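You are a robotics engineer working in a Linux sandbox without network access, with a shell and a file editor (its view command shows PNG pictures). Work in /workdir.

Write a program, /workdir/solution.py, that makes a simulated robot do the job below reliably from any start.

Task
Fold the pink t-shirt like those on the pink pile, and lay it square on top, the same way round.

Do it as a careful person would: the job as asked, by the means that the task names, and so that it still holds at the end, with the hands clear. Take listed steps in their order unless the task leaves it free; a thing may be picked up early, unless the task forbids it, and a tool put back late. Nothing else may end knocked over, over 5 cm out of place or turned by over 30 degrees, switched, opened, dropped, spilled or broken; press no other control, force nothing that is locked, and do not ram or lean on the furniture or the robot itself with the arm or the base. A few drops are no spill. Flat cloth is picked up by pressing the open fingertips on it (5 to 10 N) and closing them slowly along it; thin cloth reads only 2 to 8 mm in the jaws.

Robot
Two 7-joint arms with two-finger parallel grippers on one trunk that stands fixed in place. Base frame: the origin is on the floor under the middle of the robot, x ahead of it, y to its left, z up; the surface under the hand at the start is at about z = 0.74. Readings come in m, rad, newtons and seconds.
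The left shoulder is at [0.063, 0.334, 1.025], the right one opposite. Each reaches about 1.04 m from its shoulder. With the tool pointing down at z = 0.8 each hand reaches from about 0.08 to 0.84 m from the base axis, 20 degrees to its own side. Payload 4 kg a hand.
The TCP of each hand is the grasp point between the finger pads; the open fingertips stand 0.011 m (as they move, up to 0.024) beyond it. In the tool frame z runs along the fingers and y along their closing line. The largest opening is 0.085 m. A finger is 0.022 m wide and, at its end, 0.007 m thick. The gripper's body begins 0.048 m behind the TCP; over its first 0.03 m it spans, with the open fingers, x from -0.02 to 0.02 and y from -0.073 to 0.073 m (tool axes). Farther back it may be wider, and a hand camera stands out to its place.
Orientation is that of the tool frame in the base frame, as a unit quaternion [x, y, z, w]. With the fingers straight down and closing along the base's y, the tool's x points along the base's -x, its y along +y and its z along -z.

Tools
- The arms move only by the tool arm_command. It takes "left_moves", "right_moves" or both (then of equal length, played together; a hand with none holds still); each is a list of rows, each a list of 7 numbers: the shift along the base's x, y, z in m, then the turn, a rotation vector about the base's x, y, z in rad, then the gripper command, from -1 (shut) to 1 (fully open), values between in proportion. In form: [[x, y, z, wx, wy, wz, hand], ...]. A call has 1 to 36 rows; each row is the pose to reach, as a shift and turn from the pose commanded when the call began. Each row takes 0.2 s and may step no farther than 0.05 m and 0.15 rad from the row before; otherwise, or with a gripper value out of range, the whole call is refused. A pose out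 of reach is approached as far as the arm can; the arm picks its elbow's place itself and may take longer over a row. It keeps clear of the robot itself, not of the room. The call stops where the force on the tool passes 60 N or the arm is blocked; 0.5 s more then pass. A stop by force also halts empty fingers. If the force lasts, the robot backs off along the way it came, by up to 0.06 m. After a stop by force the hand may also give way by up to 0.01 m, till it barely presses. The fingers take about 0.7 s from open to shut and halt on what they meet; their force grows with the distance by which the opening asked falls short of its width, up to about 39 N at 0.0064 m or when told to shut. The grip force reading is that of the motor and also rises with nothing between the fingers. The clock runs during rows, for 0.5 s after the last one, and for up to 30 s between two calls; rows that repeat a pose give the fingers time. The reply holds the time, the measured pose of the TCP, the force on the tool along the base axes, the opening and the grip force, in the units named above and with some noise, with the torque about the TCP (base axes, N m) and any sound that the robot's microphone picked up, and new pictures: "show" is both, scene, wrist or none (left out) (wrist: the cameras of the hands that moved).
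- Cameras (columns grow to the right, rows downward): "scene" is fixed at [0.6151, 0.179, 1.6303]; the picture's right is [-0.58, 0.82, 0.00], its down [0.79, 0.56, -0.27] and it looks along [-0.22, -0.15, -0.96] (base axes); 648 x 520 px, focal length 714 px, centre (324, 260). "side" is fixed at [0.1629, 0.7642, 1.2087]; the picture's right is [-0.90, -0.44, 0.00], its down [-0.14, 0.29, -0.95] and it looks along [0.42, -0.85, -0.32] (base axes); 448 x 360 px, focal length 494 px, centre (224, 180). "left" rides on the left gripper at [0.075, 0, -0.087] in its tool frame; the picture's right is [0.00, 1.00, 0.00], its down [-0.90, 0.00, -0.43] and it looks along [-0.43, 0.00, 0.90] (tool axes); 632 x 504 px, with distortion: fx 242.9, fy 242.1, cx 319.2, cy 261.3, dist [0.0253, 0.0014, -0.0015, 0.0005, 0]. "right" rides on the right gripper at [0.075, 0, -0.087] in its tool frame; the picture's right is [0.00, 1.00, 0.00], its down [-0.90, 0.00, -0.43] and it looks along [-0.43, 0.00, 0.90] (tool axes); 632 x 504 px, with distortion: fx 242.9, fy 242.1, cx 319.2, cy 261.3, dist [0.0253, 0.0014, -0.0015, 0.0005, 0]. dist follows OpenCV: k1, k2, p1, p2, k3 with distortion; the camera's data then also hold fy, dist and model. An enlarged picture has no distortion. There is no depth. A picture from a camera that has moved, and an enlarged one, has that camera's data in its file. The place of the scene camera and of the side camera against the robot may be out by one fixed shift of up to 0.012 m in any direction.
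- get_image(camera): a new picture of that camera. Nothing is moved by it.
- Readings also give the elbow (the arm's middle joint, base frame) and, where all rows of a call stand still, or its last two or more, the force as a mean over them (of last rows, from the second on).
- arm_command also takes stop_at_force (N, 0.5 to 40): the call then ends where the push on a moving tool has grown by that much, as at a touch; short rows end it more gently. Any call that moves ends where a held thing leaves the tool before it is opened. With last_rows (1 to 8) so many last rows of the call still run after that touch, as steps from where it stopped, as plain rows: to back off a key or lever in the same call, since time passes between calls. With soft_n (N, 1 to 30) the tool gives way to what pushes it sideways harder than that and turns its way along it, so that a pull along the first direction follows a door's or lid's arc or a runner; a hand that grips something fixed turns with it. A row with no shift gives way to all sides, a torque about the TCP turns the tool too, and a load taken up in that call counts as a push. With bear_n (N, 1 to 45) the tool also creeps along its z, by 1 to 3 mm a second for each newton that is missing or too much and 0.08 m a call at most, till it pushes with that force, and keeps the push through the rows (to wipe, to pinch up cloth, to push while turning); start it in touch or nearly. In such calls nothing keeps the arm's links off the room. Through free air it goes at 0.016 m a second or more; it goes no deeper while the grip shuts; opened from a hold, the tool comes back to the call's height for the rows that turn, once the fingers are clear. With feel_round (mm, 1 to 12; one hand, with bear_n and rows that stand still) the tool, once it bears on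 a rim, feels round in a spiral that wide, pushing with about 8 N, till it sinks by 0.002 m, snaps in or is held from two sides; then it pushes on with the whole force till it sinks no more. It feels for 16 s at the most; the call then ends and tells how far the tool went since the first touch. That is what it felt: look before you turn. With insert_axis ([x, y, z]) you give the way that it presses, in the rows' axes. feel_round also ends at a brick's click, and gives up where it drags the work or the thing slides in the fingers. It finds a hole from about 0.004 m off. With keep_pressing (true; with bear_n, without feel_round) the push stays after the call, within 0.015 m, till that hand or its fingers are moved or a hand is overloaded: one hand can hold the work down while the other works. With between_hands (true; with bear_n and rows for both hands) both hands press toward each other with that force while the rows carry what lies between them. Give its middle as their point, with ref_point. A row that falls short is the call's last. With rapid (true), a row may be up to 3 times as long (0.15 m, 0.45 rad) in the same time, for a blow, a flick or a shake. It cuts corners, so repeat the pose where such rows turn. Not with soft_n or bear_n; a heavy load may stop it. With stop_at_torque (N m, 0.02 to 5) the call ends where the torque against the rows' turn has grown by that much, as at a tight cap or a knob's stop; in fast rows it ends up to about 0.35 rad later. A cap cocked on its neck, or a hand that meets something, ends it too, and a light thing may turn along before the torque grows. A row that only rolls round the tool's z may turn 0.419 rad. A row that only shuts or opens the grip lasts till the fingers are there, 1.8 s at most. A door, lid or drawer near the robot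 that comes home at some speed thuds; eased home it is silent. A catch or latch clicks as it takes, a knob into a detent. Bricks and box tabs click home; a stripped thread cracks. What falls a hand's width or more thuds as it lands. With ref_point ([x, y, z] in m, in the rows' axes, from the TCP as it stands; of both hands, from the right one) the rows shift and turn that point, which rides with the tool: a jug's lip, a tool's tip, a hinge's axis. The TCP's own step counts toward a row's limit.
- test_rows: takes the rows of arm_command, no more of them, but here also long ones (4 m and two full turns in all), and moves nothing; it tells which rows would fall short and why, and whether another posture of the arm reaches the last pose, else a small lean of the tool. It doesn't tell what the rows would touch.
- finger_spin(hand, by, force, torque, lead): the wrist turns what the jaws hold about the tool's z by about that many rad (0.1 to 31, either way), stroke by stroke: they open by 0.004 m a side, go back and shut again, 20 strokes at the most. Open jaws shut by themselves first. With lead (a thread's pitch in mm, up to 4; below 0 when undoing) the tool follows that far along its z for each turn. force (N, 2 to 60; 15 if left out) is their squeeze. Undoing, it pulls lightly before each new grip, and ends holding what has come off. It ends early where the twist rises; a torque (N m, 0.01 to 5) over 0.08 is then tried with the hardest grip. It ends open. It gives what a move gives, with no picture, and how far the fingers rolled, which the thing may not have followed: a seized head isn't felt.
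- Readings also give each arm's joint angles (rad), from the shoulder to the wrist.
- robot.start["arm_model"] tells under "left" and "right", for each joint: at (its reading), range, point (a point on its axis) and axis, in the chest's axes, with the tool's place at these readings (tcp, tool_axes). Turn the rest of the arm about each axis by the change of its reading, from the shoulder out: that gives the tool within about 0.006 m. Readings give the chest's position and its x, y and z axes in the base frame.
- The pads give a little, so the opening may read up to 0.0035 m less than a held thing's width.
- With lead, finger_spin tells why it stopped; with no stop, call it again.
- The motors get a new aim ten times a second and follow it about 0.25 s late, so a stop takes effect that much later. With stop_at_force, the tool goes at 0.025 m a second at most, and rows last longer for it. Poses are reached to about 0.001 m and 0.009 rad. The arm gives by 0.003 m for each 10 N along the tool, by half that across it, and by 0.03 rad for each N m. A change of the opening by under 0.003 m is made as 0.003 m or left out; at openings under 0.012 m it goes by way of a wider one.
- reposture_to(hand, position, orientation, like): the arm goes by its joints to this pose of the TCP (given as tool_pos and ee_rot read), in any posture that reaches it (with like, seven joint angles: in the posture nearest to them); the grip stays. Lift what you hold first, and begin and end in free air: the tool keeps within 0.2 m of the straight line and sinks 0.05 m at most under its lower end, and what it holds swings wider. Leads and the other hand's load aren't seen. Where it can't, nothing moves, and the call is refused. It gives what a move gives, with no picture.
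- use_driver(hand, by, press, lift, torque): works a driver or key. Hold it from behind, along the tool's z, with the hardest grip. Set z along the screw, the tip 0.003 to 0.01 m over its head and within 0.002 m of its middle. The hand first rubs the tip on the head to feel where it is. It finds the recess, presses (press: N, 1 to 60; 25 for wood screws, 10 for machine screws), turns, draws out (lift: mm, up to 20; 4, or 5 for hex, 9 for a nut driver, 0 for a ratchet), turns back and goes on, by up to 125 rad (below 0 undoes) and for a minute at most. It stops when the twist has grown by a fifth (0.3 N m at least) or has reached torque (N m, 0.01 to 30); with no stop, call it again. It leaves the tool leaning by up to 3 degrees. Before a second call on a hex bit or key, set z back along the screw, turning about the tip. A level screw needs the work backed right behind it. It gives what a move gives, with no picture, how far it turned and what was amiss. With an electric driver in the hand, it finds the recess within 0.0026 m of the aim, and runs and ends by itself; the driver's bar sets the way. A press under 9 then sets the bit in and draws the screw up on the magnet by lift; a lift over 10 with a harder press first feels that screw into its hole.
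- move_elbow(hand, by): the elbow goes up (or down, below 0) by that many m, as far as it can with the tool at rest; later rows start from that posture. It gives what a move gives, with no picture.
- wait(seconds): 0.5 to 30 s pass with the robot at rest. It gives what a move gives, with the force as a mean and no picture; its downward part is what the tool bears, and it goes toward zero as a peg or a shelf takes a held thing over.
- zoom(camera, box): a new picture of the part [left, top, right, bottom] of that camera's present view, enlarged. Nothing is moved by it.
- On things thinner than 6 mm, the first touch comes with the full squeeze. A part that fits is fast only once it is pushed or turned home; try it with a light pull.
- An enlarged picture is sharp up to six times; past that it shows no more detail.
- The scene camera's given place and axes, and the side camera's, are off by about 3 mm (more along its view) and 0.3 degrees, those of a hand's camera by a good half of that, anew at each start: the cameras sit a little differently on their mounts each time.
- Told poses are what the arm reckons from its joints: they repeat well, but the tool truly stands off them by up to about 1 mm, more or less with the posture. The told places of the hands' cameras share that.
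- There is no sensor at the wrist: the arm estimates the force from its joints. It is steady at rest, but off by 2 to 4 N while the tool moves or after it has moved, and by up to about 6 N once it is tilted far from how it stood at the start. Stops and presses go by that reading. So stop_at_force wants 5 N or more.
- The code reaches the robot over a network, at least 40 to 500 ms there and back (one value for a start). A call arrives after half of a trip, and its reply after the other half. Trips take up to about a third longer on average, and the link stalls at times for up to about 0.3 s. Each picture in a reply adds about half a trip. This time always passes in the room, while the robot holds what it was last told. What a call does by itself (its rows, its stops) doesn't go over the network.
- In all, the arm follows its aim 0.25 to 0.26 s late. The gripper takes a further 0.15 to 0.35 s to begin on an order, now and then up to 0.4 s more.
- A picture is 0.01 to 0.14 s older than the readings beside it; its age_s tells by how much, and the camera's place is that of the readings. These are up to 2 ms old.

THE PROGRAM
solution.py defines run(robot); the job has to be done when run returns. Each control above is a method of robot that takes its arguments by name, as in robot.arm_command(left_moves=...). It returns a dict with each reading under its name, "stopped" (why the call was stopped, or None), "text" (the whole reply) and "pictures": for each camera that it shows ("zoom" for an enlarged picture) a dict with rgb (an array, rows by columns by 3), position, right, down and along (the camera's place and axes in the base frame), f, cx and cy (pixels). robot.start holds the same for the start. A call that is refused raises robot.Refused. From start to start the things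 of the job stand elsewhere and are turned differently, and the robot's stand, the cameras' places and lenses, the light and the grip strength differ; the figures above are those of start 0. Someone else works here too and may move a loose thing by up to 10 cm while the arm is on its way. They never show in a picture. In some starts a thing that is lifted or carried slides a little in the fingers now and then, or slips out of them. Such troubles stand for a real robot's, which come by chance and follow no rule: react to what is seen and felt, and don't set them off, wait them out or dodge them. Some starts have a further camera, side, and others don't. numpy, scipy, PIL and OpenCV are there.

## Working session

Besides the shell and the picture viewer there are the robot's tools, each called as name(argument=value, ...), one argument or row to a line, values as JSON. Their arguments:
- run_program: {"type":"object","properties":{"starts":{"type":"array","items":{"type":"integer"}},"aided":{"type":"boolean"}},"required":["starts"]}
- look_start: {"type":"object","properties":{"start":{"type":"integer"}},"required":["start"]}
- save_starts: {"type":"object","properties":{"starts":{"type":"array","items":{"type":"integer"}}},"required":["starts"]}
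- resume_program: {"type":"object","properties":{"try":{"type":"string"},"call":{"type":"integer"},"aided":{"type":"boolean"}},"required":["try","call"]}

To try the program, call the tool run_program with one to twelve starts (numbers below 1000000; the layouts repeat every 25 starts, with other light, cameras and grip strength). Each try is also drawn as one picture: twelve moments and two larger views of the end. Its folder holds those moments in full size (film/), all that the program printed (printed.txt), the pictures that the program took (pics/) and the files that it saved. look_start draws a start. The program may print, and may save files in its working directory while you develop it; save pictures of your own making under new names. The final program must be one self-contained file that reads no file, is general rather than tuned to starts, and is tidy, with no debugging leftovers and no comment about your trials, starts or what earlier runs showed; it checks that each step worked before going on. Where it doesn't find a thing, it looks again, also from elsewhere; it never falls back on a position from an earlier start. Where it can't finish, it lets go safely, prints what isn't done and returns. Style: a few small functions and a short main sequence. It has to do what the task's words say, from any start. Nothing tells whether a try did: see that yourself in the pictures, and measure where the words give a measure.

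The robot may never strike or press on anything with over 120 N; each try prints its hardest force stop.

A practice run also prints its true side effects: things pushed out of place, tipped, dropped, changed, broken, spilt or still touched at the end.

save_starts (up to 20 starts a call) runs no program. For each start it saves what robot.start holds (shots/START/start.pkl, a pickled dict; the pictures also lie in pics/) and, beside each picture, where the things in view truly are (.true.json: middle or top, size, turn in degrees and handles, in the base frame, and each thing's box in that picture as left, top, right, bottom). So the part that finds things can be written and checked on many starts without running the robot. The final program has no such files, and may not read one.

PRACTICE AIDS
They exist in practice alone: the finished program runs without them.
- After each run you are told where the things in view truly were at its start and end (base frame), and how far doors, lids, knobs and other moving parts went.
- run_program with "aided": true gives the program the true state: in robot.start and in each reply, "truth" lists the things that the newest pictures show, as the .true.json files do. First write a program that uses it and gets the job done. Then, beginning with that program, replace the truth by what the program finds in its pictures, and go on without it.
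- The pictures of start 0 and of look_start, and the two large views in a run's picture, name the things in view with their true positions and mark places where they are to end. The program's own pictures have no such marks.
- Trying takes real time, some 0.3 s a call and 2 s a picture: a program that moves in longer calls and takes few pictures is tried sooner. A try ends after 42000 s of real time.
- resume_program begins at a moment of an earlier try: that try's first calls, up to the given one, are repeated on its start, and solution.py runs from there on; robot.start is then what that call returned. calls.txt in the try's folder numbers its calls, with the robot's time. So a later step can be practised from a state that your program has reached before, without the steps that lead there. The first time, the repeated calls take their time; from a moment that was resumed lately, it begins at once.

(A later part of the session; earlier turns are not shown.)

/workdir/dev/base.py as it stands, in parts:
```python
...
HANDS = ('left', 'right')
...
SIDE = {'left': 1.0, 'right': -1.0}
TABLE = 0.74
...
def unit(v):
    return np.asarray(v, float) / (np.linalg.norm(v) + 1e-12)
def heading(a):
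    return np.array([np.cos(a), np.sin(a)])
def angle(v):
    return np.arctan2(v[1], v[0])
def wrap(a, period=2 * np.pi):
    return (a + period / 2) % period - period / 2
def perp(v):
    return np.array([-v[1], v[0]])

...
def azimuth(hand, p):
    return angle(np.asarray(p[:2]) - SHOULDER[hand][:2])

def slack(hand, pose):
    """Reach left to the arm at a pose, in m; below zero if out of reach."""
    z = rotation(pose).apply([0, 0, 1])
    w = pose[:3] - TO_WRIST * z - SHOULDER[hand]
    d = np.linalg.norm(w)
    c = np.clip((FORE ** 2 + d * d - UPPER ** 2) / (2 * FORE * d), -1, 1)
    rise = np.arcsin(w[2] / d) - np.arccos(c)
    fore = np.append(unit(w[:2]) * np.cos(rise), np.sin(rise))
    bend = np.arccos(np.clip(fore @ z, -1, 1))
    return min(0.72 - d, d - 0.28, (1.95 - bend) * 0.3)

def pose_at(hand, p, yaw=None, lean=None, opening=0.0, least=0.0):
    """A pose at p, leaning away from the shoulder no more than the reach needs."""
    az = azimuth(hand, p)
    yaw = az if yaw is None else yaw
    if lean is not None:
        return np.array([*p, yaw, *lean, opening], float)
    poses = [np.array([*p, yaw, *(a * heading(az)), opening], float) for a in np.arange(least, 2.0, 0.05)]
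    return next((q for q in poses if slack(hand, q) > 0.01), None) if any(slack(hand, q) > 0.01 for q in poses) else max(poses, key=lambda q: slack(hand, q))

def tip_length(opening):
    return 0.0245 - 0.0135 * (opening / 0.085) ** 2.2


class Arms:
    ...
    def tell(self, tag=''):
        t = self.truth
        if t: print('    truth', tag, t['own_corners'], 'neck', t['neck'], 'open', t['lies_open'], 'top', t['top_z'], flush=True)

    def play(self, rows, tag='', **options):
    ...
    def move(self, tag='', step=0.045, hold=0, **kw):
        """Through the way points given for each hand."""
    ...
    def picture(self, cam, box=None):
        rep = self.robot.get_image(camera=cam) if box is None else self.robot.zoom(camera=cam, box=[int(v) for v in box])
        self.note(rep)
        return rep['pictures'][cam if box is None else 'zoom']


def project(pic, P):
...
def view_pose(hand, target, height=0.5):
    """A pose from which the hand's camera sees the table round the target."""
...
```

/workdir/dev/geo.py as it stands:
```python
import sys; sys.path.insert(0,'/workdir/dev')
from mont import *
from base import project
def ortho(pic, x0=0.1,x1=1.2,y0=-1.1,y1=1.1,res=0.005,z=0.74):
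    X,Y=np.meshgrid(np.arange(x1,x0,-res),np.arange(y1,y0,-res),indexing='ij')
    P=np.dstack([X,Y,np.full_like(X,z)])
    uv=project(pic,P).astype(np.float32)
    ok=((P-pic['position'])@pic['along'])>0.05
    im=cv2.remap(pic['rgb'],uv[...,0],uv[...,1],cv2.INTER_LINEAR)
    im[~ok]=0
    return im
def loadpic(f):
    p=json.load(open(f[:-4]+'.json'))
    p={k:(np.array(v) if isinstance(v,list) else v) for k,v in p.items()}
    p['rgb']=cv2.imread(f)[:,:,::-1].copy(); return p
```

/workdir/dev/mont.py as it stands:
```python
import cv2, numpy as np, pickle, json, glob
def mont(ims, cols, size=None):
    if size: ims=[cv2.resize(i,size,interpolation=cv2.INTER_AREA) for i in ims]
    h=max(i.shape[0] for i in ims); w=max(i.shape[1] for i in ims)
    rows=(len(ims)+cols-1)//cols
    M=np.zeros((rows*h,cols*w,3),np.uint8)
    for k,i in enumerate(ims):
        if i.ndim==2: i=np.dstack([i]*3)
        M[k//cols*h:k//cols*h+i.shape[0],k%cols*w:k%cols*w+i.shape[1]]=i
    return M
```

View /workdir/tmp/a.png

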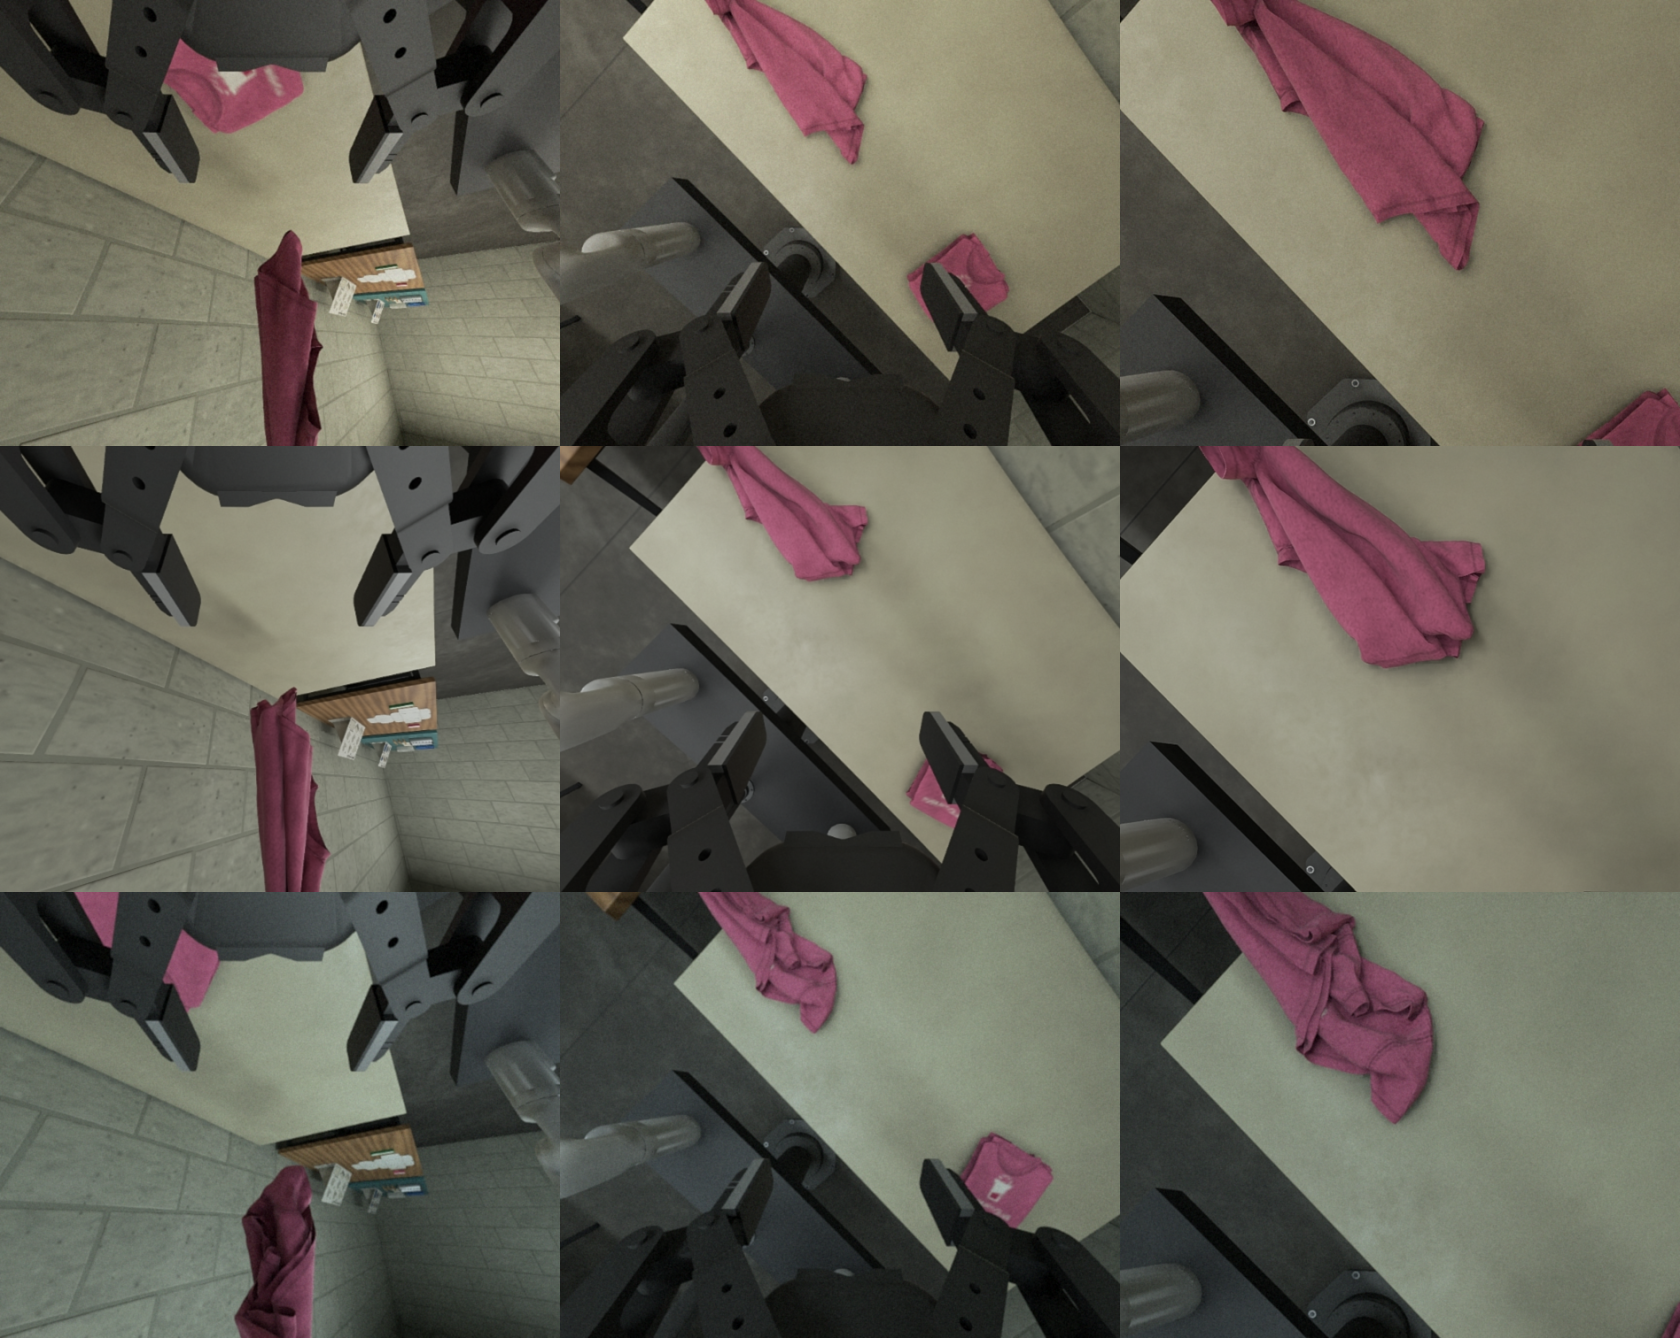

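```bash
cd /workdir
cat >> dev/base.py <<'E'


def pinch_pose(hand, xy, closing, opening=0.04, z=TABLE, least=0.0):
    """Both fingertips on the surface at xy, closing as nearly along the given heading as the reach allows."""
    az = azimuth(hand, xy)
    want = az + wrap(closing + np.pi / 2 - az, np.pi)
    options = sorted((abs(turn) + 0.7 * lean, turn, lean) for turn in np.arange(-1.5, 1.51, 0.1) for lean in np.arange(least, 1.0, 0.05))
    best = None
    for _, turn, lean in options:
        yaw = az + wrap(want + turn - az, np.pi)
        out = tip_length(opening) * np.sin(lean) - 0.011 * np.cos(lean) * min(1, lean / 0.2)
        up = tip_length(opening) * np.cos(lean) + 0.011 * np.sin(lean)
        pose = np.array([*(xy - out * heading(yaw)), z + up, yaw, *(lean * heading(yaw)), opening])
        s = slack(hand, pose)
        if s > 0.008:
            return pose
        if best is None or s > best[0]:
            best = s, pose
    return best[1]

def shifted(pose, by=(0, 0, 0), opening=None):
    pose = pose + np.r_[by, np.zeros(7 - len(by))]
    if opening is not None:
        pose[6] = opening
    return pose

def pinch(a, **poses):
    a.move('over', step=0.09, rapid=True, **{h: [shifted(p, (0, 0, 0.08))] for h, p in poses.items()})
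    a.move('down', **{h: [shifted(p, (0, 0, 0.03)), shifted(p, (0, 0, 0.008))] for h, p in poses.items()})
    a.play({h: [a.pose[h], a.pose[h], shifted(a.pose[h], opening=0)] for h in poses}, 'pinch', bear_n=7)

def zoom_on(a, h, lo, hi):
    p = a.picture(h)
    uv = project(p, [[x, y, TABLE] for x in (lo[0], hi[0]) for y in (lo[1], hi[1])])
    return a.picture(h, [*np.clip(uv.min(0), 0, 480), *np.clip(uv.max(0), 20, [632, 504])])
E
python3 - <<'E'
import pickle
print({pickle.load(open(f'/workdir/shots/{s}/start.pkl','rb'))['left_tool_pos'][0]:s for s in range(27)},file=open('/workdir/dev/ids.txt','w'))
E
cat > dev/e3.py <<E
IDS = $(cat dev/ids.txt)
E
cat >> dev/e3.py <<'E'
def pair(mid, z, gap, yaws=(0, 0), least=0.0):
    return {h: pose_at(h, [mid[0], mid[1] + SIDE[h] * gap / 2, z], y, least=least) for h, y in zip(HANDS, yaws)}
def carry(a, tag, pairs, **kw):
    return a.move(tag, **{h: [p[h] for p in pairs] for h in HANDS}, **kw)

def run(robot):
    a = Arms(robot)
    v = [0, 1, 2, 6, 8, 15, 16, 22, 24, 9, 25, 26].index(IDS[robot.start['left_tool_pos'][0]])
    across, away, feel = v % 2, v // 2 % 2, v < 4
    print('variant across, away, feel', across, away, feel)
    t = a.truth
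    c = np.array(t['centre'][:2]); tgt = np.array(t['own_corners'][2][:2])
    d = unit(c - tgt)
    a.move('home', step=0.1, rapid=True, left=pose_at('left', [0.45, 0.3, 1.05], opening=0.085), right=view_pose('right', [0.55, -0.3]))
    pinch(a, left=pinch_pose('left', tgt + d * 0.015, angle(d) + np.pi / 2))
    a.move('lift', left=[shifted(a.pose['left'], (0, 0, 0.1)), pose_at('left', [0.6, -0.05, 1.3])], step=0.08, rapid=True)
    a.move('lay', left=pose_at('left', [0.55, 0.55, 0.88]), right=view_pose('right', [0.58, 0.15], 0.4))
    zoom_on(a, 'right', (0.4, -0.05), (0.8, 0.45)); a.tell('strip')
    tip = np.array(a.truth['own_corners'][0][:2]); d = unit(a.pose['left'][:2] - tip)
    pinch(a, right=pinch_pose('right', tip + d * 0.02, angle(d) + across * np.pi / 2))
    yc, gap = 0.13, 0.46
    yaws = (-0.3, 0.3)
    a.move('up', right=shifted(a.pose['right'], (0, 0, 0.08)))
    carry(a, 'diag', [pair((0.6, yc + 0.05), 1.08, gap, yaws), pair((0.78, yc), 1.08, gap, yaws)], step=0.06, rapid=True)
    carry(a, 'diaglay', [pair((0.44, yc), 0.80, gap, yaws), pair((0.40, yc), 0.785, gap, yaws)])
    a.move('open', left=[shifted(a.pose['left'], opening=0.05)] , hold=1)
    a.move('view', left=[shifted(a.pose['left'], (0, 0, 0.1)), view_pose('left', [0.53, yc], 0.45)], step=0.1, rapid=True)
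    zoom_on(a, 'left', (0.35, yc - 0.25), (0.75, yc + 0.3)); a.tell('diag')
    tip = np.array(a.truth['own_corners'][1][:2]); h0 = a.pose['right'][:2]
    e = unit(h0 - tip); d = unit(e + perp(e) * np.sign(perp(e) @ (np.array([0.4, yc + 0.23]) - tip)))
    pinch(a, left=pinch_pose('left', tip + d * 0.022, angle(d) + across * np.pi / 2))
    a.move('up', left=shifted(a.pose['left'], (0, 0, 0.08)), right=shifted(a.pose['right'], (0, 0, 0.08)))
    gap = 0.24 if feel else 0.27
    x0, x1 = (0.35, 0.86) if away else (0.82, 0.33)
    carry(a, 'hem', [pair((0.55, yc), 1.25, gap, yaws)], step=0.08, rapid=True)
    if feel:
        carry(a, 'stretch', [pair((0.55, yc), 1.25, 0.36, yaws)], step=0.01, stop_at_force=6)
        gap = np.linalg.norm(a.pose['left'][:3] - a.pose['right'][:3]) - 0.015; print('gap', gap + 0.015)
    a.picture('side'); a.tell('hang')
    carry(a, 'out', [pair((x0, yc), 1.25, gap, yaws)], step=0.07, rapid=True, show='wrist')
    carry(a, 'hemlay', [pair((x0 + (x1 - x0) * 0.25, yc), 1.13, gap, yaws), pair((x0 + (x1 - x0) * 0.9, yc), 0.80, gap, yaws), pair((x1, yc), 0.78, gap, yaws)])
    a.move('open', **{h: shifted(a.pose[h], opening=0.05) for h in HANDS}, hold=1)
    a.move('view', left=[shifted(a.pose['left'], (0, 0, 0.1)), view_pose('left', [0.58, yc], 0.55)], right=[shifted(a.pose['right'], (0, 0, 0.1)), pose_at('right', [0.4, -0.4, 1.1])], step=0.1, rapid=True)
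    zoom_on(a, 'left', (0.3, yc - 0.3), (0.88, yc + 0.3)); a.tell('flat')
E
cat dev/base.py dev/e3.py > solution.py; python3 dev/mock.py 0 2 | grep -v truth | cut -c1-190
```

```text
variant across, away, feel 0 0 True
[home] t=2.3 real=0 l:[0.45, 0.3, 1.05, -0.088, 0.0, 0.0] F[0.0, 0.0, 0.0] w0.0850 r:[0.48, -0.305, 1.24, 0.07, 0.1, 0.007] F[0.0, 0.0, 0.0] w0.0850 
[over] t=3.4 real=0 l:[0.515, 0.207, 0.842, -0.478, 0.0, 0.0] F[0.0, 0.0, 0.0] w0.0400 r:[0.48, -0.305, 1.24, 0.07, 0.1, 0.007] F[0.0, 0.0, 0.0] w0.0850 
[down] t=4.5 real=0 l:[0.515, 0.207, 0.77, -0.478, 0.0, 0.0] F[0.0, 0.0, 0.0] w0.0400 r:[0.48, -0.305, 1.24, 0.07, 0.1, 0.007] F[0.0, 0.0, 0.0] w0.0850 
[pinch] t=5.6 real=0 l:[0.515, 0.207, 0.77, -0.478, 0.0, 0.0] F[0.0, 0.0, 0.0] w0.0050 r:[0.48, -0.305, 1.24, 0.07, 0.1, 0.007] F[0.0, 0.0, 0.0] w0.0850 
[lift] t=7.9 real=0 l:[0.6, -0.05, 1.3, -0.621, 0.529, -0.378] F[0.0, 0.0, 0.0] w0.0050 r:[0.48, -0.305, 1.24, 0.07, 0.1, 0.007] F[0.0, 0.0, 0.0] w0.0850 
[lay] t=11.8 real=0 l:[0.55, 0.55, 0.88, 0.417, 0.0, -0.0] F[0.0, 0.0, 0.0] w0.0050 r:[0.501, 0.076, 1.14, 0.752, 0.146, 0.137] F[0.0, 0.0, 0.0] w0.0850 
[over] t=13.1 real=0 l:[0.55, 0.55, 0.88, 0.417, 0.0, -0.0] F[0.0, 0.0, 0.0] w0.0050 r:[0.565, 0.182, 0.842, 0.036, 0.05, 0.002] F[0.0, 0.0, 0.0] w0.0400 
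[down] t=14.2 real=0 l:[0.55, 0.55, 0.88, 0.417, 0.0, -0.0] F[0.0, 0.0, 0.0] w0.0050 r:[0.565, 0.182, 0.77, 0.036, 0.05, 0.002] F[0.0, 0.0, 0.0] w0.0400 
[pinch] t=15.3 real=0 l:[0.55, 0.55, 0.88, 0.417, 0.0, -0.0] F[0.0, 0.0, 0.0] w0.0050 r:[0.565, 0.182, 0.77, 0.036, 0.05, 0.002] F[0.0, 0.0, 0.0] w0.0050 
[up] t=16.2 real=0 l:[0.55, 0.55, 0.88, 0.417, 0.0, -0.0] F[0.0, 0.0, 0.0] w0.0050 r:[0.565, 0.182, 0.85, 0.036, 0.05, 0.002] F[0.0, 0.0, 0.0] w0.0050 
[diag] t=18.7 real=0 l:[0.78, 0.36, 1.08, -0.3, 0.35, 0.013] F[0.0, 0.0, 0.0] w0.0050 r:[0.78, -0.1, 1.08, 0.3, 0.428, 0.14] F[0.0, 0.0, 0.0] w0.0050 
[diaglay] t=21.4 real=0 l:[0.4, 0.36, 0.785, -0.3, -0.0, -0.0] F[0.0, 0.0, 0.0] w0.0050 r:[0.4, -0.1, 0.785, 0.3, 0.0, 0.0] F[0.0, 0.0, 0.0] w0.0050 
[open] t=22.3 real=0 l:[0.4, 0.36, 0.785, -0.3, -0.0, -0.0] F[0.0, 0.0, 0.0] w0.0500 r:[0.4, -0.1, 0.785, 0.3, 0.0, 0.0] F[0.0, 0.0, 0.0] w0.0050 
[view] t=23.8 real=0 l:[0.508, 0.14, 1.19, -0.412, -0.0, -0.0] F[0.0, 0.0, 0.0] w0.0850 r:[0.4, -0.1, 0.785, 0.3, 0.0, 0.0] F[0.0, 0.0, 0.0] w0.0050 
[over] t=25.3 real=0 l:[0.602, 0.144, 0.842, -1.526, -0.0, 0.0] F[0.0, 0.0, 0.0] w0.0400 r:[0.4, -0.1, 0.785, 0.3, 0.0, 0.0] F[0.0, 0.0, 0.0] w0.0050 
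[down] t=26.4 real=0 l:[0.602, 0.144, 0.77, -1.526, -0.0, 0.0] F[0.0, 0.0, 0.0] w0.0400 r:[0.4, -0.1, 0.785, 0.3, 0.0, 0.0] F[0.0, 0.0, 0.0] w0.0050 
[pinch] t=27.5 real=0 l:[0.602, 0.144, 0.77, -1.526, -0.0, 0.0] F[0.0, 0.0, 0.0] w0.0050 r:[0.4, -0.1, 0.785, 0.3, 0.0, 0.0] F[0.0, 0.0, 0.0] w0.0050 
[up] t=28.4 real=0 l:[0.602, 0.144, 0.85, -1.526, -0.0, 0.0] F[0.0, 0.0, 0.0] w0.0050 r:[0.4, -0.1, 0.865, 0.3, 0.0, 0.0] F[0.0, 0.0, 0.0] w0.0050 
[hem] t=30.1 real=0 l:[0.55, 0.25, 1.25, -0.3, 0.148, -0.025] F[0.0, 0.0, 0.0] w0.0050 r:[0.55, 0.01, 1.25, 0.3, 0.327, 0.231] F[0.0, 0.0, 0.0] w0.0050 
[stretch] t=31.8 real=0 l:[0.55, 0.31, 1.25, -0.3, 0.15, -0.007] F[0.0, 0.0, 0.0] w0.0050 r:[0.55, -0.05, 1.25, 0.3, 0.259, 0.151] F[0.0, 0.0, 0.0] w0.0050 
gap 0.36
[out] t=33.1 real=0 l:[0.82, 0.302, 1.25, -0.3, 0.749, -0.031] F[0.0, 0.0, 0.0] w0.0050 r:[0.82, -0.042, 1.25, 0.3, 0.84, 0.323] F[0.0, 0.0, 0.0] w0.0050 
   !! slack left -0.284
[hemlay] t=39.8 real=0 l:[0.33, 0.302, 0.78, -0.3, 1.738, -0.205] F[0.0, 0.0, 0.0] w0.0050 r:[0.33, -0.042, 0.78, 0.3, 0.0, 0.0] F[0.0, 0.0, 0.0] w0.0050 
[open] t=40.7 real=0 l:[0.33, 0.302, 0.78, -0.3, 1.738, -0.205] F[0.0, 0.0, 0.0] w0.0500 r:[0.33, -0.042, 0.78, 0.3, 0.0, 0.0] F[0.0, 0.0, 0.0] w0.0500 
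   !! slack left -0.249
[view] t=42.4 real=0 l:[0.462, 0.176, 1.29, -0.376, 0.186, -0.073] F[0.0, 0.0, 0.0] w0.0850 r:[0.4, -0.4, 1.1, -0.193, 0.0, -0.0] F[0.0, 0.0, 0.0] w0.0050 
variant across, away, feel 0 1 True
[home] t=2.3 real=0 l:[0.45, 0.3, 1.05, -0.088, 0.0, 0.0] F[0.0, 0.0, 0.0] w0.0850 r:[0.48, -0.305, 1.24, 0.07, 0.1, 0.007] F[0.0, 0.0, 0.0] w0.0850 
[over] t=3.6 real=0 l:[0.501, 0.074, 0.842, -0.65, 0.0, 0.0] F[0.0, 0.0, 0.0] w0.0400 r:[0.48, -0.305, 1.24, 0.07, 0.1, 0.007] F[0.0, 0.0, 0.0] w0.0850 
[down] t=4.7 real=0 l:[0.501, 0.074, 0.77, -0.65, 0.0, 0.0] F[0.0, 0.0, 0.0] w0.0400 r:[0.48, -0.305, 1.24, 0.07, 0.1, 0.007] F[0.0, 0.0, 0.0] w0.0850 
[pinch] t=5.8 real=0 l:[0.501, 0.074, 0.77, -0.65, 0.0, 0.0] F[0.0, 0.0, 0.0] w0.0050 r:[0.48, -0.305, 1.24, 0.07, 0.1, 0.007] F[0.0, 0.0, 0.0] w0.0850 
[lift] t=7.9 real=0 l:[0.6, -0.05, 1.3, -0.621, 0.529, -0.378] F[0.0, 0.0, 0.0] w0.0050 r:[0.48, -0.305, 1.24, 0.07, 0.1, 0.007] F[0.0, 0.0, 0.0] w0.0850 
[lay] t=11.8 real=0 l:[0.55, 0.55, 0.88, 0.417, -0.0, -0.0] F[0.0, 0.0, 0.0] w0.0050 r:[0.501, 0.076, 1.14, 0.752, 0.146, 0.137] F[0.0, 0.0, 0.0] w0.0850 
[over] t=13.1 real=0 l:[0.55, 0.55, 0.88, 0.417, -0.0, -0.0] F[0.0, 0.0, 0.0] w0.0050 r:[0.542, 0.042, 0.842, -0.015, -0.0, 0.0] F[0.0, 0.0, 0.0] w0.0400 
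[down] t=14.2 real=0 l:[0.55, 0.55, 0.88, 0.417, -0.0, -0.0] F[0.0, 0.0, 0.0] w0.0050 r:[0.542, 0.042, 0.77, -0.015, -0.0, 0.0] F[0.0, 0.0, 0.0] w0.0400 
[pinch] t=15.3 real=0 l:[0.55, 0.55, 0.88, 0.417, -0.0, -0.0] F[0.0, 0.0, 0.0] w0.0050 r:[0.542, 0.042, 0.77, -0.015, -0.0, 0.0] F[0.0, 0.0, 0.0] w0.0050 
[up] t=16.2 real=0 l:[0.55, 0.55, 0.88, 0.417, -0.0, -0.0] F[0.0, 0.0, 0.0] w0.0050 r:[0.542, 0.042, 0.85, -0.015, -0.0, 0.0] F[0.0, 0.0, 0.0] w0.0050 
[diag] t=18.5 real=0 l:[0.78, 0.36, 1.08, -0.3, 0.35, 0.013] F[0.0, 0.0, 0.0] w0.0050 r:[0.78, -0.1, 1.08, 0.3, 0.428, 0.14] F[0.0, 0.0, 0.0] w0.0050 
[diaglay] t=21.2 real=0 l:[0.4, 0.36, 0.785, -0.3, -0.0, -0.0] F[0.0, 0.0, 0.0] w0.0050 r:[0.4, -0.1, 0.785, 0.3, -0.0, -0.0] F[0.0, 0.0, 0.0] w0.0050 
[open] t=22.1 real=0 l:[0.4, 0.36, 0.785, -0.3, -0.0, -0.0] F[0.0, 0.0, 0.0] w0.0500 r:[0.4, -0.1, 0.785, 0.3, -0.0, -0.0] F[0.0, 0.0, 0.0] w0.0050 
[view] t=23.6 real=0 l:[0.508, 0.14, 1.19, -0.412, -0.0, -0.0] F[0.0, 0.0, 0.0] w0.0850 r:[0.4, -0.1, 0.785, 0.3, -0.0, -0.0] F[0.0, 0.0, 0.0] w0.0050 
[over] t=25.1 real=0 l:[0.576, 0.002, 0.842, -1.907, -0.0, 0.0] F[0.0, 0.0, 0.0] w0.0400 r:[0.4, -0.1, 0.785, 0.3, -0.0, -0.0] F[0.0, 0.0, 0.0] w0.0050 
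[down] t=26.2 real=0 l:[0.576, 0.002, 0.77, -1.907, -0.0, 0.0] F[0.0, 0.0, 0.0] w0.0400 r:[0.4, -0.1, 0.785, 0.3, -0.0, -0.0] F[0.0, 0.0, 0.0] w0.0050 
[pinch] t=27.3 real=0 l:[0.576, 0.002, 0.77, -1.907, -0.0, 0.0] F[0.0, 0.0, 0.0] w0.0050 r:[0.4, -0.1, 0.785, 0.3, -0.0, -0.0] F[0.0, 0.0, 0.0] w0.0050 
[up] t=28.2 real=0 l:[0.576, 0.002, 0.85, -1.907, -0.0, 0.0] F[0.0, 0.0, 0.0] w0.0050 r:[0.4, -0.1, 0.865, 0.3, -0.0, -0.0] F[0.0, 0.0, 0.0] w0.0050 
[hem] t=29.9 real=0 l:[0.55, 0.25, 1.25, -0.3, 0.148, -0.025] F[0.0, 0.0, 0.0] w0.0050 r:[0.55, 0.01, 1.25, 0.3, 0.327, 0.231] F[0.0, 0.0, 0.0] w0.0050 
[stretch] t=31.6 real=0 l:[0.55, 0.31, 1.25, -0.3, 0.15, -0.007] F[0.0, 0.0, 0.0] w0.0050 r:[0.55, -0.05, 1.25, 0.3, 0.259, 0.151] F[0.0, 0.0, 0.0] w0.0050 
gap 0.36
[out] t=32.7 real=0 l:[0.35, 0.302, 1.25, -0.3, 0.05, -0.005] F[0.0, 0.0, 0.0] w0.0050 r:[0.35, -0.042, 1.25, 0.3, 0.07, 0.071] F[0.0, 0.0, 0.0] w0.0050 
[hemlay] t=36.6 real=0 l:[0.86, 0.302, 0.78, -0.3, 0.3, -0.012] F[0.0, 0.0, 0.0] w0.0050 r:[0.86, -0.042, 0.78, 0.3, 0.47, 0.172] F[0.0, 0.0, 0.0] w0.0050 
[open] t=37.5 real=0 l:[0.86, 0.302, 0.78, -0.3, 0.3, -0.012] F[0.0, 0.0, 0.0] w0.0500 r:[0.86, -0.042, 0.78, 0.3, 0.47, 0.172] F[0.0, 0.0, 0.0] w0.0500 
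[view] t=39.6 real=0 l:[0.462, 0.176, 1.29, -0.376, 0.186, -0.073] F[0.0, 0.0, 0.0] w0.0850 r:[0.4, -0.4, 1.1, -0.193, -0.0, 0.0] F[0.0, 0.0, 0.0] w0.0050 
```

```bash
cd /workdir; python3 - <<'E'
s=open('dev/base.py').read()
s=s.replace("d - 0.28,","d - 0.25,")
s=s.replace("for a in np.arange(least, 2.0, 0.05)]","for a in sorted(np.arange(-0.6, 2.0, 0.05), key=lambda a: abs(a - least))]")
open('dev/base.py','w').write(s)
E
cat dev/base.py dev/e3.py > solution.py; python3 dev/mock.py 0 1 2 6 8 15 16 22 24 9 25 26 | grep -E '!!|Error|variant' | cut -c1-190
```

```text
variant across, away, feel 0 0 True
variant across, away, feel 1 0 True
variant across, away, feel 0 1 True
variant across, away, feel 1 1 True
variant across, away, feel 0 0 False
variant across, away, feel 1 0 False
variant across, away, feel 0 1 False
variant across, away, feel 1 1 False
variant across, away, feel 0 0 False
variant across, away, feel 1 0 False
variant across, away, feel 0 1 False
variant across, away, feel 1 1 False
```

run_program(
  starts=[0,1,2,6,8,15,16,22,24,9,25,26],
  aided=true,
)

```text
start 0: the program ran to its end; ended at 60 s after 31 calls; force stops 1, the hardest at 90 N; side effects: none; picture: runs/005_start0/film.png
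truly, at the start (base frame, m): pink t-shirt middle [0.614, 0.156, 0.766], its own corners (two of the hem, then the upper outer ends) [[0.564, 0.162, 0.742], [0.624, 0.145, 0.767], [0.502, 0.214, 0.742], [0.61, 0.068, 0.741]], the middle of its top edge [0.661, 0.273, 0.743], 20% lying open; folded pink t-shirt middle [0.54, -0.286, 0.771], turned -95.0 degrees
truly, at the end (base frame, m): pink t-shirt middle [0.622, -0.042, 0.749], its own corners (two of the hem, then the upper outer ends) [[0.316, -0.052, 0.746], [0.539, -0.067, 0.742], [0.687, -0.097, 0.741], [0.704, -0.062, 0.748]], the middle of its top edge [0.795, 0.076, 0.749], 39% lying open; folded pink t-shirt middle [0.54, -0.286, 0.771], turned -95.0 degrees; folded pink t-shirt middle [0.549, -0.287, 0.75], turned -98.0 degrees
] w0.0032 
[view] t=36.2 real=946 l:[0.508, 0.139, 1.19, -0.411, 0.0, 0.002] F[2.9, 0.1, -1.0] w0.0851 r:[0.401, -0.1, 0.785, 0.299, 0.001, -0.01] F[0.3, 0.4, -0.4] w0.0032 
    truth diag [[0.399, -0.101, 0.761], [0.417, 0.037, 0.752], [0.388, 0.366, 0.749], [0.762, 0.022, 0.748]] neck [0.651, 0.286, 0.742] open 0.61 top 0.78
[over] t=38.1 real=989 l:[0.405, 0.024, 0.85, -0.892, 0.013, -0.033] F[6.0, 3.9, 14.8] w0.0405 r:[0.395, -0.104, 0.777, 0.297, -0.013, -0.018] F[-6.0, -3.4, -14.2] w0.0032 
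[down] t=39.3 real=1013 l:[0.412, 0.011, 0.824, -0.875, 0.089, -0.17] F[-2.8, -0.9, 1.6] w0.0405 r:[0.389, -0.114, 0.767, 0.287, -0.09, -0.078] F[-1.6, -0.6, 6.2] w0.0032 stopped in row 3 (left hand): the force on the tool passed its limit at 90 N (the readings are from after the stop) (hand on the other arm); the comma
[pinch] t=41.1 real=1055 l:[0.416, 0.012, 0.824, -0.881, 0.087, -0.134] F[-0.3, -1.2, 5.5] w0.0000 r:[0.389, -0.112, 0.766, 0.287, -0.083, -0.055] F[-0.9, 1.9, 3.1] w0.0032 
[up] t=42.8 real=1092 l:[0.415, 0.013, 0.903, -0.883, 0.086, -0.132] F[-0.4, 1.0, 4.2] w0.0000 r:[0.388, -0.112, 0.846, 0.283, -0.085, -0.053] F[-0.4, 0.0, -3.3] w0.0032 
[hem] t=44.8 real=1134 l:[0.549, 0.25, 1.247, -0.306, 0.13, -0.022] F[1.1, -3.0, -0.1] w0.0000 r:[0.55, 0.01, 1.25, 0.305, 0.338, 0.229] F[1.4, 0.9, -1.1] w0.0032 
[stretch] t=47.7 real=1189 l:[0.549, 0.311, 1.247, -0.306, 0.134, -0.011] F[-0.6, -1.8, -1.9] w0.0000 r:[0.55, -0.05, 1.25, 0.303, 0.273, 0.151] F[-0.1, 1.5, 0.9] w0.0032 
gap 0.36
    truth hang [[0.555, -0.048, 1.227], [0.502, -0.018, 0.901], [0.406, 0.048, 0.745], [0.532, -0.051, 0.847]] neck [0.665, 0.017, 0.746] open 0.17 top 1.238
[out] t=50.1 real=1228 l:[0.819, 0.303, 1.247, -0.304, 0.736, -0.023] F[0.1, -0.1, 1.3] w0.0000 r:[0.82, -0.042, 1.25, 0.304, 0.852, 0.326] F[2.4, 0.8, 0.1] w0.0032 
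[hemlay] t=55.2 real=1325 l:[0.329, 0.303, 0.778, -0.305, -0.01, -0.0] F[0.1, -0.4, 1.1] w0.0000 r:[0.331, -0.042, 0.781, 0.301, 0.016, 0.004] F[0.1, 1.7, 1.0] w0.0032 
[open] t=56.8 real=1350 l:[0.329, 0.303, 0.778, -0.305, -0.01, -0.0] F[0.0, -0.5, 1.2] w0.0499 r:[0.331, -0.043, 0.781, 0.301, 0.008, 0.001] F[0.0, 1.6, 0.1] w0.0504 
[view] t=59.4 real=1354 l:[0.461, 0.178, 1.288, -0.38, 0.171, -0.065] F[-0.1, 0.0, 1.2] w0.0849 r:[0.4, -0.4, 1.101, -0.188, 0.006, -0.001] F[0.4, 1.0, -0.6] w0.0000 
    truth flat [[0.316, -0.052, 0.746], [0.539, -0.067, 0.742], [0.687, -0.097, 0.741], [0.704, -0.062, 0.748]] neck [0.795, 0.076, 0.749] open 0.39 top 0.773

start 1: the program ran to its end; ended at 64 s after 31 calls; force stops 0; side effects: none; picture: runs/005_start1/film.png
truly, at the start (base frame, m): pink t-shirt middle [0.459, -0.018, 0.766], its own corners (two of the hem, then the upper outer ends) [[0.419, 0.011, 0.742], [0.463, -0.033, 0.767], [0.389, 0.087, 0.742], [0.413, -0.093, 0.741]], the middle of its top edge [0.556, 0.062, 0.743], 20% lying open; folded pink t-shirt middle [0.43, -0.408, 0.771], turned -69.0 degrees; folded pink t-shirt middle [0.439, -0.397, 0.75], turned -72.0 degrees
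truly, at the end (base frame, m): pink t-shirt middle [0.615, -0.016, 0.754], its own corners (two of the hem, then the upper outer ends) [[0.306, -0.045, 0.743], [0.568, -0.061, 0.747], [0.816, 0.054, 0.741], [0.586, -0.02, 0.741]], the middle of its top edge [0.804, -0.035, 0.765], 33% lying open; folded pink t-shirt middle [0.43, -0.408, 0.771], turned -69.0 degrees; folded pink t-shirt middle [0.439, -0.397, 0.75], turned -72.0 degrees
3, 0.4, -0.5] w0.0036 
[open] t=35.4 real=960 l:[0.4, 0.359, 0.786, -0.303, 0.009, -0.007] F[2.1, 1.3, -0.7] w0.0508 r:[0.4, -0.099, 0.785, 0.301, 0.004, -0.001] F[0.2, 0.4, -0.4] w0.0036 
[view] t=37.9 real=1020 l:[0.508, 0.14, 1.191, -0.415, 0.009, 0.002] F[1.3, -1.0, 0.7] w0.0848 r:[0.4, -0.099, 0.785, 0.301, 0.004, -0.001] F[0.0, 1.2, 0.1] w0.0036 
    truth diag [[0.377, -0.104, 0.768], [0.42, 0.025, 0.751], [0.385, 0.364, 0.745], [0.748, 0.009, 0.748]] neck [0.647, 0.277, 0.742] open 0.58 top 0.782
[over] t=39.9 real=1074 l:[0.402, 0.012, 0.843, 0.63, 0.015, 0.007] F[-0.1, 0.2, 0.1] w0.0396 r:[0.4, -0.099, 0.785, 0.301, 0.004, -0.001] F[0.8, 0.7, -0.4] w0.0036 
[down] t=41.7 real=1123 l:[0.402, 0.012, 0.77, 0.626, 0.011, 0.004] F[1.5, 0.1, -0.5] w0.0396 r:[0.4, -0.099, 0.785, 0.301, 0.004, -0.001] F[1.2, 1.2, -0.4] w0.0036 
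[pinch] t=43.5 real=1174 l:[0.403, 0.012, 0.764, 0.626, 0.013, 0.004] F[0.9, 0.3, 2.3] w0.0000 r:[0.4, -0.099, 0.785, 0.301, 0.004, -0.001] F[1.3, 1.2, -0.5] w0.0036 
[up] t=44.5 real=1199 l:[0.402, 0.012, 0.843, 0.624, 0.014, 0.002] F[1.4, 0.2, -1.7] w0.0000 r:[0.4, -0.099, 0.865, 0.301, 0.004, 0.001] F[-0.1, 1.3, 0.7] w0.0036 
[hem] t=47.5 real=1255 l:[0.549, 0.25, 1.248, -0.298, 0.144, -0.024] F[1.2, 1.1, 0.9] w0.0000 r:[0.55, 0.01, 1.249, 0.301, 0.325, 0.233] F[0.2, 1.9, -0.6] w0.0036 
[stretch] t=50.5 real=1305 l:[0.549, 0.31, 1.249, -0.304, 0.146, -0.01] F[2.7, 0.2, 0.2] w0.0000 r:[0.55, -0.05, 1.25, 0.305, 0.261, 0.152] F[0.2, 1.1, 1.0] w0.0036 
gap 0.36
    truth hang [[0.532, -0.052, 1.227], [0.531, -0.081, 0.945], [0.582, 0.098, 0.745], [0.529, 0.0, 0.887]] neck [0.67, -0.059, 0.781] open 0.11 top 1.25
[out] t=52.8 real=1345 l:[0.819, 0.304, 1.249, -0.302, 0.748, -0.027] F[3.4, 1.1, -1.2] w0.0000 r:[0.82, -0.043, 1.25, 0.301, 0.834, 0.323] F[-1.1, 1.7, 0.6] w0.0036 
[hemlay] t=58.0 real=1423 l:[0.33, 0.302, 0.778, -0.301, -0.004, 0.003] F[0.5, 0.1, -0.8] w0.0000 r:[0.33, -0.042, 0.78, 0.303, -0.002, -0.002] F[0.8, 0.8, -0.6] w0.0036 
[open] t=60.5 real=1437 l:[0.329, 0.302, 0.779, -0.301, -0.002, 0.002] F[0.6, 0.9, -0.2] w0.0496 r:[0.33, -0.042, 0.78, 0.299, -0.002, -0.0] F[0.8, 0.5, -0.2] w0.0503 
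[view] t=64.2 real=1442 l:[0.462, 0.177, 1.288, -0.376, 0.183, -0.067] F[0.7, 0.8, -1.7] w0.0852 r:[0.401, -0.399, 1.1, -0.186, 0.004, -0.004] F[0.1, 2.2, -1.3] w0.0000 
    truth flat [[0.306, -0.045, 0.743], [0.568, -0.061, 0.747], [0.816, 0.054, 0.741], [0.586, -0.02, 0.741]] neck [0.804, -0.035, 0.765] open 0.33 top 0.783

start 2: the program ran to its end; ended at 56 s after 31 calls; force stops 0; side effects: none; picture: runs/005_start2/film.png
truly, at the start (base frame, m): pink t-shirt middle [0.589, 0.007, 0.766], its own corners (two of the hem, then the upper outer ends) [[0.542, 0.022, 0.742], [0.597, -0.005, 0.767], [0.489, 0.083, 0.742], [0.571, -0.079, 0.741]], the middle of its top edge [0.655, 0.115, 0.743], 20% lying open; folded pink t-shirt middle [0.613, -0.384, 0.771], turned -69.0 degrees; folded pink t-shirt middle [0.621, -0.372, 0.75], turned -72.0 degrees
truly, at the end (base frame, m): pink t-shirt middle [0.682, 0.193, 0.75], its own corners (two of the hem, then the upper outer ends) [[0.914, 0.028, 0.753], [0.791, 0.172, 0.747], [0.511, 0.229, 0.766], [0.558, 0.042, 0.742]], the middle of its top edge [0.494, 0.271, 0.748], 54% lying open; folded pink t-shirt middle [0.613, -0.384, 0.771], turned -69.0 degrees; folded pink t-shirt middle [0.621, -0.372, 0.75], turned -72.0 degrees
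, 1.3, -0.6] w0.0027 
[view] t=33.6 real=856 l:[0.507, 0.141, 1.187, -0.413, 0.003, 0.004] F[-0.2, 0.9, -0.3] w0.0853 r:[0.401, -0.1, 0.785, 0.301, -0.001, 0.004] F[0.2, 1.0, -0.3] w0.0027 
    truth diag [[0.4, -0.101, 0.759], [0.493, 0.047, 0.742], [0.389, 0.369, 0.746], [0.738, 0.008, 0.746]] neck [0.647, 0.28, 0.742] open 0.59 top 0.774
[over] t=36.0 real=913 l:[0.471, 0.044, 0.839, -1.355, 0.004, -0.001] F[-0.3, 0.8, 2.1] w0.0397 r:[0.4, -0.1, 0.785, 0.301, -0.001, 0.004] F[1.0, 1.1, 0.6] w0.0027 
[down] t=37.3 real=943 l:[0.472, 0.043, 0.77, -1.353, 0.006, -0.005] F[-0.7, 0.7, 9.3] w0.0400 r:[0.4, -0.1, 0.785, 0.301, -0.003, 0.004] F[0.1, 1.4, 0.4] w0.0027 
[pinch] t=39.2 real=1014 l:[0.472, 0.042, 0.772, -1.351, 0.006, -0.005] F[-0.1, -0.9, 7.1] w0.0041 r:[0.4, -0.1, 0.785, 0.301, -0.001, 0.004] F[0.2, 1.7, 0.2] w0.0027 
[up] t=40.3 real=1048 l:[0.47, 0.042, 0.849, -1.351, 0.003, -0.003] F[-1.1, 0.6, -1.2] w0.0041 r:[0.4, -0.099, 0.865, 0.297, -0.004, -0.001] F[0.3, 1.5, 0.1] w0.0027 
[hem] t=42.6 real=1105 l:[0.548, 0.241, 1.246, -0.332, 0.142, -0.05] F[-1.3, -15.4, -0.2] w0.0035 r:[0.546, 0.02, 1.251, 0.322, 0.316, 0.253] F[2.0, 17.0, -1.9] w0.0032 
[stretch] t=44.0 real=1140 l:[0.547, 0.244, 1.247, -0.337, 0.143, -0.057] F[0.7, -4.3, -0.2] w0.0032 r:[0.545, 0.019, 1.252, 0.33, 0.314, 0.259] F[1.6, 5.7, -0.4] w0.0024 stopped in row 2 (right hand): the force on the tool changed by as much as was asked; the commanded pose now lies on the row's line, as far along as t
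gap 0.22438366696352924
    truth hang [[0.552, 0.025, 1.229], [0.533, 0.187, 1.14], [0.448, 0.237, 0.873], [0.598, 0.036, 0.858]] neck [0.517, 0.255, 0.82] open 0.11 top 1.247
[out] t=46.0 real=1187 l:[0.35, 0.237, 1.25, -0.299, 0.049, -0.013] F[1.2, -3.2, 0.4] w0.0032 r:[0.351, 0.024, 1.25, 0.3, 0.098, 0.116] F[0.2, 3.6, 0.5] w0.0024 
[hemlay] t=50.3 real=1272 l:[0.861, 0.235, 0.782, -0.296, 0.347, -0.044] F[0.7, -0.9, 1.1] w0.0032 r:[0.861, 0.025, 0.782, 0.298, 0.546, 0.244] F[-0.2, 4.3, 0.9] w0.0024 
[open] t=52.2 real=1309 l:[0.86, 0.237, 0.78, -0.292, 0.348, -0.041] F[2.0, 1.7, 1.4] w0.0505 r:[0.861, 0.022, 0.778, 0.292, 0.545, 0.24] F[0.7, -0.4, -0.3] w0.0497 
[view] t=55.6 real=1343 l:[0.464, 0.179, 1.29, -0.37, 0.187, -0.07] F[-1.0, 1.7, 1.1] w0.0853 r:[0.401, -0.403, 1.099, -0.196, -0.003, -0.006] F[-0.5, 0.1, 0.3] w0.0000 
    truth flat [[0.914, 0.028, 0.753], [0.791, 0.172, 0.747], [0.511, 0.229, 0.766], [0.558, 0.042, 0.742]] neck [0.494, 0.271, 0.748] open 0.54 top 0.777

start 6: the program ran to its end; ended at 76 s after 31 calls; force stops 1, the hardest at 60 N; side effects: none; picture: runs/005_start6/film.png
truly, at the start (base frame, m): pink t-shirt middle [0.469, 0.021, 0.766], its own corners (two of the hem, then the upper outer ends) [[0.419, 0.026, 0.742], [0.479, 0.01, 0.767], [0.356, 0.077, 0.742], [0.467, -0.067, 0.741]], the middle of its top edge [0.514, 0.138, 0.743], 20% lying open; folded pink t-shirt middle [0.53, -0.4, 0.771], turned -105.0 degrees; folded pink t-shirt middle [0.54, -0.402, 0.75], turned -108.0 degrees
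truly, at the end (base frame, m): pink t-shirt middle [0.67, 0.137, 0.747], its own corners (two of the hem, then the upper outer ends) [[0.877, -0.022, 0.742], [0.871, 0.249, 0.754], [0.614, 0.298, 0.742], [0.56, -0.03, 0.741]], the middle of its top edge [0.446, 0.124, 0.743], 74% lying open; folded pink t-shirt middle [0.53, -0.4, 0.771], turned -105.0 degrees; folded pink t-shirt middle [0.54, -0.402, 0.75], turned -108.0 degrees
0.303, -0.004, -0.003] F[0.3, 0.2, -1.3] w0.0040 
    truth diag [[0.378, -0.107, 0.769], [0.444, 0.024, 0.741], [0.386, 0.367, 0.749], [0.754, 0.013, 0.747]] neck [0.647, 0.279, 0.742] open 0.58 top 0.777
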